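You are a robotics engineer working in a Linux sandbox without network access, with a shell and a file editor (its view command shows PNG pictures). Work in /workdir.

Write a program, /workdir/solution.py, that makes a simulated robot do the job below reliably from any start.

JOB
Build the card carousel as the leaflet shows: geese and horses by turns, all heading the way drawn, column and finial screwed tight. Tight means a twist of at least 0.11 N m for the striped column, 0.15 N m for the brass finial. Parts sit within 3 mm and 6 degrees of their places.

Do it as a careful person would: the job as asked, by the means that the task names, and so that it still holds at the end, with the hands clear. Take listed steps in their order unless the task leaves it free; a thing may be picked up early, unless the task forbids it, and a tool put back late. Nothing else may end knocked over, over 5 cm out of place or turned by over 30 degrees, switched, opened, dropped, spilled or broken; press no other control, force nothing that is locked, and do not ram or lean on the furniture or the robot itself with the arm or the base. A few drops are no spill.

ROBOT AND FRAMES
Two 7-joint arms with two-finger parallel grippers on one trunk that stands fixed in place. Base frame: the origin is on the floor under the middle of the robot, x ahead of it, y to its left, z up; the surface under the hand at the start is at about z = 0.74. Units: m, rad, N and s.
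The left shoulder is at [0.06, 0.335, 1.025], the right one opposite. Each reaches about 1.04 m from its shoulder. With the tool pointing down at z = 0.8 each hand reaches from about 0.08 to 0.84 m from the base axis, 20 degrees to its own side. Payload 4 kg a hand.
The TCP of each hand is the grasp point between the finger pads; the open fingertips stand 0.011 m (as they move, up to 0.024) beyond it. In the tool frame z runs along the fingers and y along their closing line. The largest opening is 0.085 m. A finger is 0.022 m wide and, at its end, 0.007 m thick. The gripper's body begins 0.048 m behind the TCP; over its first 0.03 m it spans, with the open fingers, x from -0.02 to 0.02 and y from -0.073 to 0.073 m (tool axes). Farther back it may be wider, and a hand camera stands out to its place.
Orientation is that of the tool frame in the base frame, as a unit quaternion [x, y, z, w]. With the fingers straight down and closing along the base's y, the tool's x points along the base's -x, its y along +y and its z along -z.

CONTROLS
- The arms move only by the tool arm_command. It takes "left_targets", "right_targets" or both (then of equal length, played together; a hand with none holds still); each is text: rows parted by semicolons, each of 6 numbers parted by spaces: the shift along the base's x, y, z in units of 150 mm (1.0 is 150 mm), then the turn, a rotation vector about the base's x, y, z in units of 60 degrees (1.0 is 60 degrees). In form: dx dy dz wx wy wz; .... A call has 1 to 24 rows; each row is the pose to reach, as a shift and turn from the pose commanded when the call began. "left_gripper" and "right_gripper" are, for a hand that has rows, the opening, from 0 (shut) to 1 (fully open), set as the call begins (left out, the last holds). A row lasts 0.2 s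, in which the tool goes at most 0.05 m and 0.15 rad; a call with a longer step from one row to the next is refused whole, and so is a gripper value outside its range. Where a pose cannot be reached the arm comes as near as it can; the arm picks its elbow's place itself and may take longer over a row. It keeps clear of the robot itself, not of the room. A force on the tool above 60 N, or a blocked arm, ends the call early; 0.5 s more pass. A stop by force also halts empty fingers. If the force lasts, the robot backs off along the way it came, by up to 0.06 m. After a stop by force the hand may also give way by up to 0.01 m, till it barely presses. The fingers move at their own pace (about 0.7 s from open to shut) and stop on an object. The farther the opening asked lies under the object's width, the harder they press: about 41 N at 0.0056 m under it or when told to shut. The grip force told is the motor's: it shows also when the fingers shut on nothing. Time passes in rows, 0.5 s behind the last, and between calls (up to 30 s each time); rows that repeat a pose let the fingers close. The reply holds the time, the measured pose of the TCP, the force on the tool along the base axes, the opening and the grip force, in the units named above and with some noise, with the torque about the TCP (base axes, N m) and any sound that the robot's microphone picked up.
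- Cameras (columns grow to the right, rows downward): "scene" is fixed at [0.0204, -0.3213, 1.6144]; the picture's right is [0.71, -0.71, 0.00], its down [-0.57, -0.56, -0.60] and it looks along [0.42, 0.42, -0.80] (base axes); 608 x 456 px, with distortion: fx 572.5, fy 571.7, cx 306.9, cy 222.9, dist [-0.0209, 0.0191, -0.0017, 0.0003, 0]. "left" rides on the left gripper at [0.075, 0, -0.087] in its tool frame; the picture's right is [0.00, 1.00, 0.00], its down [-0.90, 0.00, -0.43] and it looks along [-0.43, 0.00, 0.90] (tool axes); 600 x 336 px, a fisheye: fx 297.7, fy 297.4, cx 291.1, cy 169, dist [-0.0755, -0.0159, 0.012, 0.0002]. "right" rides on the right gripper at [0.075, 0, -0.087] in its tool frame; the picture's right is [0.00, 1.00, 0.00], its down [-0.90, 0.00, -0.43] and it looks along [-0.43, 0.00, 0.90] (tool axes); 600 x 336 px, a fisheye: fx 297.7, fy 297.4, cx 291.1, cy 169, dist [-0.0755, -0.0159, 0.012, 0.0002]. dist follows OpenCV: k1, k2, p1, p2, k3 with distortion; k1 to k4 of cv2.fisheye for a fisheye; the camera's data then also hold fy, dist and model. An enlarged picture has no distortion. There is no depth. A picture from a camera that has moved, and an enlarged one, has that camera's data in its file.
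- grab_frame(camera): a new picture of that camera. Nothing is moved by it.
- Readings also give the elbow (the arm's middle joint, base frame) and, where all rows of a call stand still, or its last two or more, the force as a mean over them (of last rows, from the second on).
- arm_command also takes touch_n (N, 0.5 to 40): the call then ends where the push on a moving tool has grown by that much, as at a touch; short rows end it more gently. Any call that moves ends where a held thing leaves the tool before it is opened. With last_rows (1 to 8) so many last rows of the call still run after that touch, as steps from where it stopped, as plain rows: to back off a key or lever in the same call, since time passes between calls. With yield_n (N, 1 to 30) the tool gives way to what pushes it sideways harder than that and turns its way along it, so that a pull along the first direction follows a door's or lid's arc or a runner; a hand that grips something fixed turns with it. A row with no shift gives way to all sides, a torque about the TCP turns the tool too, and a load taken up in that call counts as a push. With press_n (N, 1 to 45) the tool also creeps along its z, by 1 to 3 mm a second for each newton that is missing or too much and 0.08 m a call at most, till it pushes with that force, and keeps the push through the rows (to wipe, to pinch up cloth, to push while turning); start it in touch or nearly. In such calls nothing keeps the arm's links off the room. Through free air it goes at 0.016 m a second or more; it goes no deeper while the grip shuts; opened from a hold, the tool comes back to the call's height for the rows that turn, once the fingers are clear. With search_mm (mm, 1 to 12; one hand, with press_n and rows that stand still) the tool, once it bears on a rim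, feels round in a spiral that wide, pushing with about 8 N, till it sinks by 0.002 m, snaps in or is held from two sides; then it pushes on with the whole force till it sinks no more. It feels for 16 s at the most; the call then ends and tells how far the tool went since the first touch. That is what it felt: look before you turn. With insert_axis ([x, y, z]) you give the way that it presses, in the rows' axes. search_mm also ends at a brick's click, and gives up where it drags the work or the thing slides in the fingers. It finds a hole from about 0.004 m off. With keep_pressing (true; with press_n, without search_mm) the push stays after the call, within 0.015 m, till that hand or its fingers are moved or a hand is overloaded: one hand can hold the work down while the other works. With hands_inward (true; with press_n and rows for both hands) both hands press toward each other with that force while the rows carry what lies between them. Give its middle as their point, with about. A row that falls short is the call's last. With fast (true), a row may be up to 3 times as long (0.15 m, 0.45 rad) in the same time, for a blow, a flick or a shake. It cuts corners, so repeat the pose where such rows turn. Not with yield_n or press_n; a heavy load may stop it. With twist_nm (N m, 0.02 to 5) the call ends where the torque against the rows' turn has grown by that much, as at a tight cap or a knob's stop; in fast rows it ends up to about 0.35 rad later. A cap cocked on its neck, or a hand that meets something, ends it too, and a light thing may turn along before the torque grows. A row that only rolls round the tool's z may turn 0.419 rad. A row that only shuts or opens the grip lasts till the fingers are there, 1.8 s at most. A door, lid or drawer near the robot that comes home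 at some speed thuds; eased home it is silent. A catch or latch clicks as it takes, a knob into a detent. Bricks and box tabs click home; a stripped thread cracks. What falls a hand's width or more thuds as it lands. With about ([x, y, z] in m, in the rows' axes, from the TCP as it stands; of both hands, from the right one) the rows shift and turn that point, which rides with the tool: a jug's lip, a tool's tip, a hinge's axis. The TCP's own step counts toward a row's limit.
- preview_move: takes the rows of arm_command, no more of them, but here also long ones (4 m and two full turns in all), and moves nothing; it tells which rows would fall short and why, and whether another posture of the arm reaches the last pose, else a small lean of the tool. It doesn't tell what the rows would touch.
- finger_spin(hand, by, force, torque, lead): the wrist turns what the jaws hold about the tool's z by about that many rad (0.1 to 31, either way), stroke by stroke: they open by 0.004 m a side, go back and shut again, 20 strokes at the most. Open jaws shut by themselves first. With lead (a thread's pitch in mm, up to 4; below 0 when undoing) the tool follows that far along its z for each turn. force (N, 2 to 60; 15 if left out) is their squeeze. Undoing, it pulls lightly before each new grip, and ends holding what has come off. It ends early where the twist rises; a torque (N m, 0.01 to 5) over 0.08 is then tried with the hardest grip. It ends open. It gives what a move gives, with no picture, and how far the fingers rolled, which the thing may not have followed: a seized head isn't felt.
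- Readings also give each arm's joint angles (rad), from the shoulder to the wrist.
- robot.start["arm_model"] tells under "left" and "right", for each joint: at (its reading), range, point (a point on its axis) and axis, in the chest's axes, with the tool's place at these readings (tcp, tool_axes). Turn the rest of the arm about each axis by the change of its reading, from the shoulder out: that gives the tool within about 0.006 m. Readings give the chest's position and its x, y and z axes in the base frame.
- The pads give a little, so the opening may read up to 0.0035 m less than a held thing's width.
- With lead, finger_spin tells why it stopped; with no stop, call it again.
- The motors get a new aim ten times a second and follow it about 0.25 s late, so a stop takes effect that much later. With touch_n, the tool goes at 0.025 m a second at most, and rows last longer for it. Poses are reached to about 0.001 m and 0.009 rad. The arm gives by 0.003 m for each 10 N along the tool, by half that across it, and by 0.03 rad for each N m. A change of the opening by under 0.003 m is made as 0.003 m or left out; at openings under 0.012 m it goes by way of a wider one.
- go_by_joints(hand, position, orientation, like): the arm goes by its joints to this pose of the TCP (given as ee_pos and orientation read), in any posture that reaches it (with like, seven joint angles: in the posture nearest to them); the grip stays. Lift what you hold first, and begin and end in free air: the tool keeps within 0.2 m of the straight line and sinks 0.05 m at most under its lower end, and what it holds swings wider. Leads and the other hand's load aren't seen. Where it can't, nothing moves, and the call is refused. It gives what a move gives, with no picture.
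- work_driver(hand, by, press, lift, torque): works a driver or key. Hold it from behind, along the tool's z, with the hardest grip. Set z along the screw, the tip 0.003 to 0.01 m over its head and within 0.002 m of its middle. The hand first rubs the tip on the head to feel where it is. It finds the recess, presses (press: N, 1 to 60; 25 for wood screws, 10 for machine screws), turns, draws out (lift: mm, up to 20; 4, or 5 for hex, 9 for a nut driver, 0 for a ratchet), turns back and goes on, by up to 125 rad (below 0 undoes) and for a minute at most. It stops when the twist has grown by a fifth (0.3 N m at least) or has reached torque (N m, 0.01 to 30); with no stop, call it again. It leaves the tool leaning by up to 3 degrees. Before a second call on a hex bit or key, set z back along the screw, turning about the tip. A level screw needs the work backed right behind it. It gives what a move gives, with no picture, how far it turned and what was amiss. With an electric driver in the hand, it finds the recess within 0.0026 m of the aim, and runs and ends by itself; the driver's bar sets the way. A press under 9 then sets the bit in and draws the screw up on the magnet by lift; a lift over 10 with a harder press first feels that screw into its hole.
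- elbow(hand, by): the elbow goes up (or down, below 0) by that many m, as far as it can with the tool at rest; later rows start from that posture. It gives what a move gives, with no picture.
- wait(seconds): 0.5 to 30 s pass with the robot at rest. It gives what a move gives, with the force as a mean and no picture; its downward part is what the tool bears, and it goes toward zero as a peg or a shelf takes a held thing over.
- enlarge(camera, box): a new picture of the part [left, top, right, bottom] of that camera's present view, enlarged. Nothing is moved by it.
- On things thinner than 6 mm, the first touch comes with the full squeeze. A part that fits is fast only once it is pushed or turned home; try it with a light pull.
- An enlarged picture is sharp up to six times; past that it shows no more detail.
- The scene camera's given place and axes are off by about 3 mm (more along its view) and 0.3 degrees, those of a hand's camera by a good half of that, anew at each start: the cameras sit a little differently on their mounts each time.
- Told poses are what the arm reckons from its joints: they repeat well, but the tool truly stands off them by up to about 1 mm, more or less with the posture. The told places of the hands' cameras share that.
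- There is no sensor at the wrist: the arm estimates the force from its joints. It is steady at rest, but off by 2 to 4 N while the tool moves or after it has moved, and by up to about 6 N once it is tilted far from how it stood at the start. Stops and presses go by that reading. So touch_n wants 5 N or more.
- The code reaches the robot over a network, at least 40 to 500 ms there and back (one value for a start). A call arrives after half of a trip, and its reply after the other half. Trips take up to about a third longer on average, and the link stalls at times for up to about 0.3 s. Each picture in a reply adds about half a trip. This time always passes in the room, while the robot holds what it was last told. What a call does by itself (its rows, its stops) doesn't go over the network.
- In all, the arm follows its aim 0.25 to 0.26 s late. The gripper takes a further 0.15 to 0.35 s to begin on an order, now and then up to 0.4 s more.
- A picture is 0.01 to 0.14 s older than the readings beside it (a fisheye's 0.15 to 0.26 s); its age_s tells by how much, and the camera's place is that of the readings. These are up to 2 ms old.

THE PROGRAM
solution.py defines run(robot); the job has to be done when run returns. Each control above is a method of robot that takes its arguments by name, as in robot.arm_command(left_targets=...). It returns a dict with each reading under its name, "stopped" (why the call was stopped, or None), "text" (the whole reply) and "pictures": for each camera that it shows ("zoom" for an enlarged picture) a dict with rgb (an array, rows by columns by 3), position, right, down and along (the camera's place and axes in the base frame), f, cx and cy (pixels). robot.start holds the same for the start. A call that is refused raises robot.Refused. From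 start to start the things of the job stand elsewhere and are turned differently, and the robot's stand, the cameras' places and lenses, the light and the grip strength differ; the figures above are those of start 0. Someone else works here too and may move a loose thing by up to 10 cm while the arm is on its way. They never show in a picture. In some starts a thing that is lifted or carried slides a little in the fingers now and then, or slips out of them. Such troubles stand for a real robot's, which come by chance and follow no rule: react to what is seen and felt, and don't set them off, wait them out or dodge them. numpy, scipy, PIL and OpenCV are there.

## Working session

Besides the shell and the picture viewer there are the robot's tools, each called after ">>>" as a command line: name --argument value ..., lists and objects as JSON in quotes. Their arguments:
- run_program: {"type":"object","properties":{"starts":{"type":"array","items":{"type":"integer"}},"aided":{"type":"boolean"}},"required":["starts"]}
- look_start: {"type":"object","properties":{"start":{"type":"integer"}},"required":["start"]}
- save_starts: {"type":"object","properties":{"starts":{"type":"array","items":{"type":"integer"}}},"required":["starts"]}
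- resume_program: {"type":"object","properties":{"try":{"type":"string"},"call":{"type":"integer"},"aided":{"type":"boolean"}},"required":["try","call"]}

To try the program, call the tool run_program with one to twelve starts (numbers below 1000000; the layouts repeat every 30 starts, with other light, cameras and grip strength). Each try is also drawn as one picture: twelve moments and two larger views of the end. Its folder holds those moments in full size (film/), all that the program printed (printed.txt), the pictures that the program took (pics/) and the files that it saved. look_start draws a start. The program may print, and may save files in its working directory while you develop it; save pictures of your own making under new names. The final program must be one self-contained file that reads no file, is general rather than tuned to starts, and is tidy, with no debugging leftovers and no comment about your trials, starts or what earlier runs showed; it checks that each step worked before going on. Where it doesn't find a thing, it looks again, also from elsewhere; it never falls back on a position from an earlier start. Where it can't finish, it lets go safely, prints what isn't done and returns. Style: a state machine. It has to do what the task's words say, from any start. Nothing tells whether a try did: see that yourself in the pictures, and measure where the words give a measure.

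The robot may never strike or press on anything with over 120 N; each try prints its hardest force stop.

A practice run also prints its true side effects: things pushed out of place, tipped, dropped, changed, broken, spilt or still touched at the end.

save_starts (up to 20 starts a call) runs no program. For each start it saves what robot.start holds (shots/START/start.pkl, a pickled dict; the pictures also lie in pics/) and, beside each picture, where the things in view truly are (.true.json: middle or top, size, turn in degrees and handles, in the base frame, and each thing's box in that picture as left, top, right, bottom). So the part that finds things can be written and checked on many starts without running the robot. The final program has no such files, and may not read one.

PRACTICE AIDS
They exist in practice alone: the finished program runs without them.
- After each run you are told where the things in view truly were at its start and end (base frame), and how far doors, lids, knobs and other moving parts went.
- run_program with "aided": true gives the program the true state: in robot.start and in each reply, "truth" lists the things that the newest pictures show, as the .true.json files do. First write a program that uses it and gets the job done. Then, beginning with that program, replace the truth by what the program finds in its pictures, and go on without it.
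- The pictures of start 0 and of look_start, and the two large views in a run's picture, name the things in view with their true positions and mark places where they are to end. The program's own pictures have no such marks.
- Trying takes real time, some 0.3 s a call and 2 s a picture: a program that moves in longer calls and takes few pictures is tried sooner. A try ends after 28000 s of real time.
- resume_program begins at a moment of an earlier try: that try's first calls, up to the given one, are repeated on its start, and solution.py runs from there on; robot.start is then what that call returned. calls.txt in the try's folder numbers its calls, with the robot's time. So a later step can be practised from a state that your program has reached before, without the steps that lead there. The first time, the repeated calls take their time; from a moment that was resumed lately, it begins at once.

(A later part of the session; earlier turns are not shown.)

```bash
cd /workdir; ls -la src tools out | head -100; wc -l src/*.py
```

```text
out:
total 19392
drwxr-xr-x 3 agent agent    4096 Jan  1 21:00 .
drwxr-xr-x 9 agent agent    4096 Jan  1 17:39 ..
-rw-r--r-- 1 agent agent 1009371 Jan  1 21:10 a.png
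-rw-r--r-- 1 agent agent    1384 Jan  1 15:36 cal.pkl
-rw-r--r-- 1 agent agent 2128516 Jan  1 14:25 lf.png
-rw-r--r-- 1 agent agent 2022399 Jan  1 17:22 m.png
-rw-r--r-- 1 agent agent 2953183 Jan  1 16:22 m2.png
-rw-r--r-- 1 agent agent 3880580 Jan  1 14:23 sheet0.png
-rw-r--r-- 1 agent agent 3972085 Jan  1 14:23 sheet1.png
-rw-r--r-- 1 agent agent 3865031 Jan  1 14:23 sheet2.png
drwxr-xr-x 2 agent agent    4096 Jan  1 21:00 src_035

src:
total 116
drwxr-xr-x 2 agent agent  4096 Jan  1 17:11 .
drwxr-xr-x 9 agent agent  4096 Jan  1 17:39 ..
-rw-r--r-- 1 agent agent  5926 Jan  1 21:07 00_head.py
-rw-r--r-- 1 agent agent 12456 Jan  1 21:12 10_vision.py
-rw-r--r-- 1 agent agent  6385 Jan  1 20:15 15_survey.py
-rw-r--r-- 1 agent agent  5818 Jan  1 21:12 20_shapes.py
-rw-r--r-- 1 agent agent 10441 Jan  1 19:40 25_kinds.py
-rw-r--r-- 1 agent agent 11275 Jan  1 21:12 30_hand.py
-rw-r--r-- 1 agent agent  8494 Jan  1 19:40 35_room.py
-rw-r--r-- 1 agent agent  7631 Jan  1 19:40 40_plan.py
-rw-r--r-- 1 agent agent 21185 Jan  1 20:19 50_job.py

tools:
total 180
drwxr-xr-x 3 agent agent  4096 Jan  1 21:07 .
drwxr-xr-x 9 agent agent  4096 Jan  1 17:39 ..
drwxr-xr-x 2 agent agent  4096 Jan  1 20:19 __pycache__
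-rwxr-xr-x 1 agent agent   153 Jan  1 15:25 build.sh
-rw-r--r-- 1 agent agent  4452 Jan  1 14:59 dev.py
-rw-r--r-- 1 agent agent  6891 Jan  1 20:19 devhook.py
-rw-r--r-- 1 agent agent  3697 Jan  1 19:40 dry.py
-rw-r--r-- 1 agent agent   202 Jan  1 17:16 ed.py
-rw-r--r-- 1 agent agent  2806 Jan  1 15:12 fit0.py
-rwxr-xr-x 1 agent agent   241 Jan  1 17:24 lg.sh
-rw-r--r-- 1 agent agent 86181 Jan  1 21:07 lib.py
-rw-r--r-- 1 agent agent   702 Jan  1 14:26 mont.py
-rw-r--r-- 1 agent agent  1281 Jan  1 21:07 off.py
-rw-r--r-- 1 agent agent  1077 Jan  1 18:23 raw.py
-rwxr-xr-x 1 agent agent   391 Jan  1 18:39 sol.sh
-rwxr-xr-x 1 agent agent   394 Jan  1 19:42 st.sh
-rw-r--r-- 1 agent agent  1181 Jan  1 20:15 sv.py
-rw-r--r-- 1 agent agent   795 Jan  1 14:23 tab.py
-rw-r--r-- 1 agent agent  1100 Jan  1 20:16 tsv.py
-rw-r--r-- 1 agent agent   792 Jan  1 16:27 warp.py
-rw-r--r-- 1 agent agent   871 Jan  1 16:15 xf.py
-rw-r--r-- 1 agent agent  2567 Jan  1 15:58 xp.py
  192 src/00_head.py
  254 src/10_vision.py
  130 src/15_survey.py
  120 src/20_shapes.py
  201 src/25_kinds.py
  221 src/30_hand.py
  168 src/35_room.py
  146 src/40_plan.py
  431 src/50_job.py
 1863 total
```

```bash
cd /workdir; cat src/00_head.py src/10_vision.py
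```

```text
"""Builds the card carousel of the leaflet, with two arms and their hand cameras.

The program is a state machine that takes each part of the leaflet through the states PICK, MOUNT,
SCREW and CHECK. Parts are spotted by their colours in wide pictures and measured by their outlines
in enlarged ones. A state that does not work out raises Trouble, which leads to RECOVER.

Lengths are in metres and angles in radians, in the robot's base frame.
"""
from collections import Counter
from dataclasses import dataclass, field
from enum import Enum, auto
from functools import lru_cache
from typing import Callable

import cv2
import numpy as np
from scipy.ndimage import gaussian_filter1d
from scipy.optimize import least_squares
from scipy.spatial.transform import Rotation

MM = 0.001
DEG = np.pi / 180
EX, EY, EZ = np.eye(3)

# The workplace.
TABLE_Z, MAT_Z = 0.740, 0.749
MAT_HALF = np.array([165, 390]) * MM
LEAFLET_HALF_WIDTH, LEAFLET_LENGTH, LEAFLET_LEAN = 210 * MM, 305 * MM, 30 * DEG
HOLDER_TOP = MAT_Z + 11 * MM

# The kit.
BASE_RADIUS, BASE_HEIGHT, BASE_BEVEL = 76 * MM, 20 * MM, 2 * MM
SHAFT_RADIUS, SHAFT_BEVEL, SPINDLE_LENGTH, BORE_RADIUS = 4 * MM, 1 * MM, 43 * MM, 4.5 * MM
WASHER_RADIUS, WASHER_HEIGHT = 16 * MM, 4 * MM
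DECK_RADIUS, DECK_HEIGHT, DECK_HUB_RADIUS, DECK_HUB_HEIGHT = 70 * MM, 10 * MM, 15 * MM, 16 * MM
SLOT_CIRCLE, SLOT_LENGTH, SLOT_WIDTH = 52 * MM, 14.6 * MM, 3.3 * MM
COLUMN_RADIUS, COLUMN_HEIGHT, ROD_LENGTH = 15 * MM, 78 * MM, 53 * MM
CANOPY_RADIUS, CANOPY_RIM, CANOPY_HEIGHT = 77.8 * MM, 8 * MM, 48 * MM
CANOPY_HUB_RADIUS, CANOPY_HUB_HEIGHT = 12 * MM, 14 * MM
FINIAL_RADIUS, FINIAL_WAIST, FINIAL_HEIGHT = 12 * MM, 14 * MM, 27 * MM
FINIAL_TOP_RADIUS, FINIAL_BORE = 7 * MM, 2.75 * MM
FIGURE_HEIGHT, FIGURE_THICKNESS, TAB_LENGTH = 92 * MM, 3 * MM, 9.6 * MM
FLAG_RADIUS, FLAG_LENGTH = 2.5 * MM, 57 * MM

# Heights in the finished carousel.
BASE_TOP = MAT_Z + BASE_HEIGHT
SPINDLE_TOP = BASE_TOP + SPINDLE_LENGTH
DECK_TOP = BASE_TOP + WASHER_HEIGHT + DECK_HEIGHT
COLUMN_TOP = DECK_TOP + DECK_HUB_HEIGHT + 0.5 * MM + COLUMN_HEIGHT
ROD_TOP = COLUMN_TOP + ROD_LENGTH
CANOPY_TOP = ROD_TOP - 10.5 * MM
FINIAL_TOP = CANOPY_TOP + FINIAL_HEIGHT
FLAG_DEPTH = 13 * MM
THREAD_LENGTH = 3.5 * MM

# The robot.
SHOULDER = {"left": np.array([0.06, 0.335, 1.025]), "right": np.array([0.06, -0.335, 1.025])}
UPPER_ARM, FOREARM, WRIST_TO_TCP = 0.4207, 0.3144, 0.3095
FULL_OPENING, FINGER_WIDTH = 85 * MM, 22 * MM


class Trouble(Exception):
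    """A step did not work out."""


# ---------------------------------------------------------------- geometry

def unit(v):
    return np.asarray(v, float) / np.linalg.norm(v, axis=-1, keepdims=True)


def dot(a, b):
    return (a * b).sum(-1)


def heading(angle):
    """The level unit vector at this angle from the base's x."""
    return np.array([np.cos(angle), np.sin(angle), 0.0])


def bearing(v):
    return np.arctan2(v[1], v[0])


def wrap(angle, period=2 * np.pi):
    return (angle + period / 2) % period - period / 2


def angle_about(axis, a, b):
    """The angle from a to b, both square to the axis."""
    return np.arctan2(dot(np.cross(a, b), axis), dot(a, b))


def at_height(point, z):
    return np.array([point[0], point[1], z])


def level_distance(a, b):
    return np.hypot(a[0] - b[0], a[1] - b[1])


def turn(vector):
    """The rotation matrix of a rotation vector."""
    return cv2.Rodrigues(np.asarray(vector, float))[0]


def turn_vector(matrix):
    return Rotation.from_matrix(matrix).as_rotvec()


def turn_onto(a, b):
    """The least rotation that takes direction a to direction b."""
    axis = np.cross(unit(a), unit(b))
    sine = np.linalg.norm(axis)
    return turn(axis / max(sine, 1e-12) * np.arctan2(sine, unit(a) @ unit(b)))


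def turns(vectors):
    return Rotation.from_rotvec(vectors).as_matrix()


def turn_between(a, b):
    return np.arccos(np.clip(((a.R * b.R).sum((-1, -2)) - 1) / 2, -1, 1))


def tool_axes(yaw, tilt=0.0):
    """Fingers down, camera towards the robot; leant by tilt to the camera's side, then yawed."""
    return turn(yaw * EZ) @ turn(-tilt * EY) @ np.diag([-1.0, 1.0, -1.0])


def millimetres(*values):
    return np.array(values, float) * MM


def degrees(start, stop, step):
    return np.arange(start, stop, step) * DEG


class Pose:
    """A rigid frame: its origin p and the matrix R whose columns are its axes."""

    def __init__(self, p=(0, 0, 0), R=np.eye(3)):
        self.p, self.R = np.array(p, float), np.array(R, float)

    @staticmethod
    def stack(poses):
        """Many poses as one, so that they can be multiplied from the right at once."""
        return Pose([pose.p for pose in poses], [pose.R for pose in poses])

    def __getitem__(self, index):
        return Pose(self.p[index], self.R[index])

    def __matmul__(self, other):
        return Pose(self.p + self.R @ other.p, self.R @ other.R)

    def point(self, local):
        return self.p + np.asarray(local, float) @ self.R.T

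    def inverse(self):
        return Pose(-self.R.T @ self.p, self.R.T)

    def shifted(self, by):
        return Pose(self.p + by, self.R)

    def turned(self, vector, pivot):
        rotation = turn(vector)
        return Pose(pivot + rotation @ (self.p - pivot), rotation @ self.R)

    def nudged(self, six):
        """Shifted and turned a little in its own axes."""
        return self @ Pose(six[:3], turn(six[3:]))

    def spun(self, angle):
        """Turned about the upright through its origin."""
        return self.turned(angle * EZ, self.p)

    def erect(self):
        """Turned the least way that makes z point up."""
        return Pose(self.p, turn_onto(self.R[:, 2], EZ) @ self.R)

    @property
    def lean(self):
        return np.arccos(np.clip(self.R[2, 2], -1, 1))

    @property
    def yaw(self):
        return bearing(self.R[:, 1]) - np.pi / 2


CAMERA = Pose([0.075, 0.0, -0.0877], np.array([[0, 1, 0], [-0.9028, 0, -0.43], [-0.43, 0, 0.9028]]).T)




# ---------------------------------------------------------------- pictures

def through_fisheye(local, distortion):
    """Where points in a fisheye camera's axes are seen, in focal lengths from the picture's middle."""
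    angle = np.minimum(np.arctan2(np.hypot(local[..., 0], local[..., 1]), local[..., 2]), 1.4)
    bent = angle * np.polyval(np.append(distortion[::-1], 1), angle ** 2)
    return bent[..., None] * unit(local[..., :2] + 1e-9)


class View:
    """A picture of a hand's camera, whole (a fisheye) or enlarged, with the poses of camera and tool."""

    def __init__(self, picture, mount_error):
        self.rgb = picture["rgb"].astype(np.float32)
        axes = np.array([picture["right"], picture["down"], picture["along"]]).T
        self.told = Pose(picture["position"], Rotation.from_matrix(axes).as_matrix())
        self.tool = self.told @ CAMERA.inverse()
        self.f = picture["f"]
        self.middle = np.array([picture["cx"], picture["cy"]])
        self.fisheye = picture["dist"] if picture.get("model") == "fisheye" else None
        self.set_mount(mount_error)

    def set_mount(self, mount_error):
        self.camera = self.told.nudged(mount_error)
        self.eye = self.camera.p

    def project(self, points):
        local = (np.asarray(points) - self.eye) @ self.camera.R
        if self.fisheye is not None:
            return self.f * through_fisheye(local, self.fisheye) + self.middle
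        return self.f * local[..., :2] / np.maximum(local[..., 2:], 1e-3) + self.middle

    def pixels_per_metre(self, point):
        return self.f / max((point - self.eye) @ self.camera.R[:, 2], 1e-3)

    def sample(self, pixels, image=None):
        """The values at these pixels; NaN outside the picture."""
        image = self.rgb if image is None else image
        flat = np.asarray(pixels, np.float32).reshape(-1, 2)
        padded = np.pad(flat, ((0, -len(flat) % 1024), (0, 0))).reshape(-1, 1024, 2)
        values = cv2.remap(image, padded, None, cv2.INTER_LINEAR, borderValue=(np.nan,) * 4)
        return values.reshape((-1,) + image.shape[2:])[:len(flat)].reshape(np.shape(pixels)[:-1] + image.shape[2:])

    def colours(self, points):
        return self.sample(self.project(points))

    def blind(self, points):
        """Takes out of the picture what lies behind the body that these points span."""
        ahead = points[(points - self.eye) @ self.camera.R[:, 2] > 10 * MM]
        hidden = np.zeros(self.rgb.shape[:2], np.uint8)
        if len(ahead) > 2:
            cv2.fillConvexPoly(hidden, cv2.convexHull(self.project(ahead).astype(np.int32)), 1)
        self.rgb[hidden > 0] = np.nan


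# ---------------------------------------------------------------- outlines
# An outline is an array (n, 2, 3): points on the edges of a part, each with its edge's direction.
# A shape is a function that gives a part's outline as an eye sees it, both in the part's frame.

def arc(centre, radius, count, start=0.0, end=2 * np.pi):
    angle = start + (np.arange(count) + 0.5) * (end - start) / count
    outward = np.stack([np.cos(angle), np.sin(angle), 0 * angle], 1)
    return np.stack([np.asarray(centre) + radius * outward, np.cross(EZ, outward)], 1)


def circle(z, radius, count):
    return arc(z * EZ, radius, count)


def line(a, b, count):
    a, b = np.asarray(a, float), np.asarray(b, float)
    share = (np.arange(count)[:, None] + 0.5) / count
    return np.stack([a + share * (b - a), np.tile(unit(b - a), (count, 1))], 1)


def polygon(corners, spacing):
    """The edges from corner to corner."""
    return np.concatenate([line(a, b, max(1, int(np.linalg.norm(b - a) / spacing)))
                           for a, b in zip(corners[:-1], corners[1:])])


def flanks(eye, radius, low, high, count, narrowing=0.0):
    """The two sides of a cylinder or cone about z, as seen from the eye; none if it is seen end on."""
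    off_axis, at_eye = np.hypot(eye[0], eye[1]), radius - narrowing * (eye[2] - low) / (high - low)
    if off_axis < abs(at_eye) + 0.1 * abs(eye[2] - high):
        return np.zeros((0, 2, 3))
    sides = [heading(bearing(eye) + sign * np.arccos(at_eye / off_axis)) for sign in (-1, 1)]
    return np.concatenate([line(radius * side + low * EZ, (radius - narrowing) * side + high * EZ, count)
                           for side in sides])


def facing_arc(eye, z, radius, count, far=False, half_span=75 * DEG):
    """The part of a circle about z that is nearest to the eye, or farthest from it."""
    middle = bearing(eye) + (np.pi if far else 0.0)
    return arc(z * EZ, radius, count, middle - half_span, middle + half_span)


def steepness(eye, z):
    """The tangent of the angle at which the eye looks down on the point of the axis at this height."""
    return (eye[2] - z) / max(np.hypot(eye[0], eye[1]), MM)


def rim(eye, z, radius, count, side=1):
    """The upper or lower rim of a cylinder about z: all of it if its face is well seen, else its near side."""
    return circle(z, radius, 2 * count) if side * steepness(eye, z) > 0.3 else facing_arc(eye, z, radius, count)


def placed(outline, pose):
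    return np.stack([pose.point(outline[:, 0]), outline[:, 1] @ pose.R.T], 1)


def moved(shape, pose):
    back = pose.inverse()
    return lambda eye: placed(shape(back.point(eye)), pose)


def raised(shape, z):
    return moved(shape, Pose(z * EZ))


def joined(*shapes):
    return lambda eye: np.concatenate([shape(eye) for shape in shapes])


def seen_outline(shape, pose, view):
    return moved(shape, pose)(view.eye)


def leeway(x=0.0, y=0.0, z=0.0, about=(0, 0, 0)):
    """How far a pose may be off: three shifts in millimetres and three turns in degrees."""
    return np.append(millimetres(x, y, z), np.array(about) * DEG)


def image_normals(view, points, directions):
    """Where edges are in the picture, and the directions along them and across them."""
    pixels = view.project(points)
    along = unit(view.project(points + 1e-4 * directions) - pixels + 1e-12)
    return pixels, along, along[..., ::-1] * [1, -1]


class Edges:
    """For each point of an outline, the picture's edge that lies across it within reach (pixels)."""

    def __init__(self, view, outline, reach):
        pixels, along, self.normals = image_normals(view, outline[:, 0], outline[:, 1])
        steps = np.arange(-reach - 2.5, reach + 2.51, 0.5)
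        grid = (pixels[:, None, None] + steps[:, None, None] * self.normals[:, None, None]
                + np.array([-1.5, 0, 1.5])[:, None] * along[:, None, None])
        profile = np.sqrt(view.sample(grid).mean(2) + 8)
        slope = np.linalg.norm(gaussian_filter1d(profile, 2, axis=1, order=1), axis=2)[:, 4:-4]
        steps = steps[4:-4]
        self.in_view = np.isfinite(slope).all(1)
        slope = np.nan_to_num(slope)
        peak = (slope[:, 1:-1] >= slope[:, :-2]) & (slope[:, 1:-1] > slope[:, 2:])
        merit = peak * np.minimum(slope[:, 1:-1], 0.5) * (1 - 0.5 * (steps[1:-1] / reach) ** 2)
        best, rows = merit.argmax(1) + 1, np.arange(len(pixels))
        before, top, after = (slope[rows, best + k] for k in (-1, 0, 1))
        offset = steps[best] + 0.25 * (before - after) / np.minimum(before - 2 * top + after, -1e-9)
        self.found = self.in_view & peak.any(1) & (top > 0.05)
        self.pixels = pixels + np.where(self.found, offset, 0)[:, None] * self.normals

    def misfit(self, view, outline):
        return ((view.project(outline[:, 0]) - self.pixels) * self.normals).sum(1)[self.found]


def fit(views, shape, pose, freedom, frame):
    """Fits a part's outline to the edges close by.

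    freedom holds how far the pose may be off, as three shifts and three turns in the frame's axes
    and about its origin. Returns the pose and the share of the outline that has an edge on it.
    """
    free = freedom > 0
    in_frame = frame.inverse() @ pose

    def posed(values):
        six = np.zeros(6)
        six[free] = values * freedom[free]
        return frame.nudged(six) @ in_frame

    def misfits(values):
        return np.concatenate([e.misfit(v, placed(o, posed(values))) for v, o, e in zip(views, outlines, edges)])

    values, scale = np.zeros(free.sum()), np.mean([view.pixels_per_metre(pose.p) for view in views])
    for reach in (1.5 * MM, 0.7 * MM, 0.4 * MM):
        span = max(2.0, np.ceil(reach * scale))
        outlines = [shape(posed(values).inverse().point(view.eye)) for view in views]
        edges = [Edges(view, placed(outline, posed(values)), span) for view, outline in zip(views, outlines)]
        values = least_squares(lambda x: np.append(misfits(x) / max(0.5, 0.2 * span), x), values,
                               loss="cauchy", max_nfev=25).x
    on_edge = np.abs(misfits(values)) < max(0.9, 0.2 * MM * scale)
    return posed(values), on_edge.sum() / sum(max(e.in_view.sum(), 0.6 * len(e.in_view)) for e in edges)


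class Slopes:
    """A picture's changes of colour, blurred over a length at some point."""

    def __init__(self, view, point, length):
        self.view = view
        blur = max(1.0, length * view.pixels_per_metre(point))
        smooth = cv2.GaussianBlur(np.sqrt(np.nan_to_num(view.rgb) + 8), (0, 0), blur)
        hidden = cv2.dilate(np.isnan(view.rgb[..., :1]).astype(np.uint8), np.ones((2 * int(blur) + 1,) * 2))
        smooth[hidden > 0] = np.nan
        self.across, self.down = (cv2.Sobel(smooth, cv2.CV_32F, dx, 1 - dx) * blur / 8 for dx in (1, 0))

    def along(self, outline, poses):
        """How well the outline lies on edges at each of the stacked poses, from 0 to 1."""
        points, directions = (outline[:, k] @ poses.R.transpose(0, 2, 1) for k in (0, 1))
        pixels, _, normals = image_normals(self.view, poses.p[:, None] + points, directions)
        slope = (self.view.sample(pixels, self.across) * normals[..., :1]
                 + self.view.sample(pixels, self.down) * normals[..., 1:])
        strength = np.nan_to_num(np.sqrt(dot(slope, slope)), nan=0.05)
        return (strength / (strength + 0.3)).mean(1)


def find(views, shape, guess, spans, frame=None, blank=None):
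    """Finds a part by its outline; returns its pose and the share of the outline that has an edge on it.

    spans holds how far the guess may be off, as three shifts and three turns in the axes of the frame
    (or of the guess) and about its origin. blank is a further outline, on which no edges should lie.
    A swarm of poses is sifted on ever sharper pictures, and the best of them is fitted.
    """
    frame, spans = frame or guess, np.asarray(spans, float)
    in_frame, random = frame.inverse() @ guess, np.random.default_rng(0)
    size = np.linalg.norm(in_frame.point(shape(guess.inverse().point(views[0].eye))[:, 0]), axis=1).max()
    sweeps = spans * np.repeat([1, 0.6 * size], 3)
    free = np.flatnonzero(spans)
    count = 30 * int(np.clip(np.prod(sweeps[free] / (2.5 * MM)), 10 * len(free), 150))
    coarse = min((np.prod(2 * sweeps[free]) / count) ** (1 / len(free)), 4 * MM)
    swarm, best = random.uniform(-1, 1, (count, 6)), guess
    for step in np.geomspace(coarse, min(coarse, 0.4 * MM), 2 * len(free)):
        poses = Pose(frame.point(swarm[:, :3] * spans[:3]), frame.R @ turns(swarm[:, 3:] * spans[3:])) @ in_frame
        scores = np.zeros(count)
        for view in views:
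            slopes, eye = Slopes(view, frame.p, step / 2), best.inverse().point(view.eye)
            scores += slopes.along(shape(eye)[::1 + (step > MM)], poses)
            scores -= 0.4 * slopes.along(blank(eye), poses) if blank else 0
        fittest = np.argsort(-scores)[:count // 30]
        best, swarm = poses[fittest[0]], np.tile(swarm[fittest], (30, 1))
        steps = random.normal(size=(count, 6)) * step / np.maximum(sweeps, step) * (np.arange(count) >= len(fittest))[:, None]
        swarm = np.clip(swarm + steps * random.uniform(0, 1.5, (count, 1)), -1, 1)
        leaps = np.arange(2 * count // 3, count)
        swarm[leaps, random.choice(free, len(leaps))] = random.uniform(-1, 1, len(leaps))
    return fit(views, shape, best, np.minimum(spans / 2, np.repeat([3 * MM, 3 * DEG], 3)), best @ in_frame.inverse())


def grid(step, *spans):
    """Shifts on a grid that reaches to either side along each of the spanning vectors."""
    shifts = np.zeros((1, 3))
    for span in spans:
        count = round(np.linalg.norm(span) / step)
        shifts = (shifts[:, None] + np.arange(-count, count + 1)[:, None] * step * unit(span)).reshape(-1, 3)
    return shifts
```

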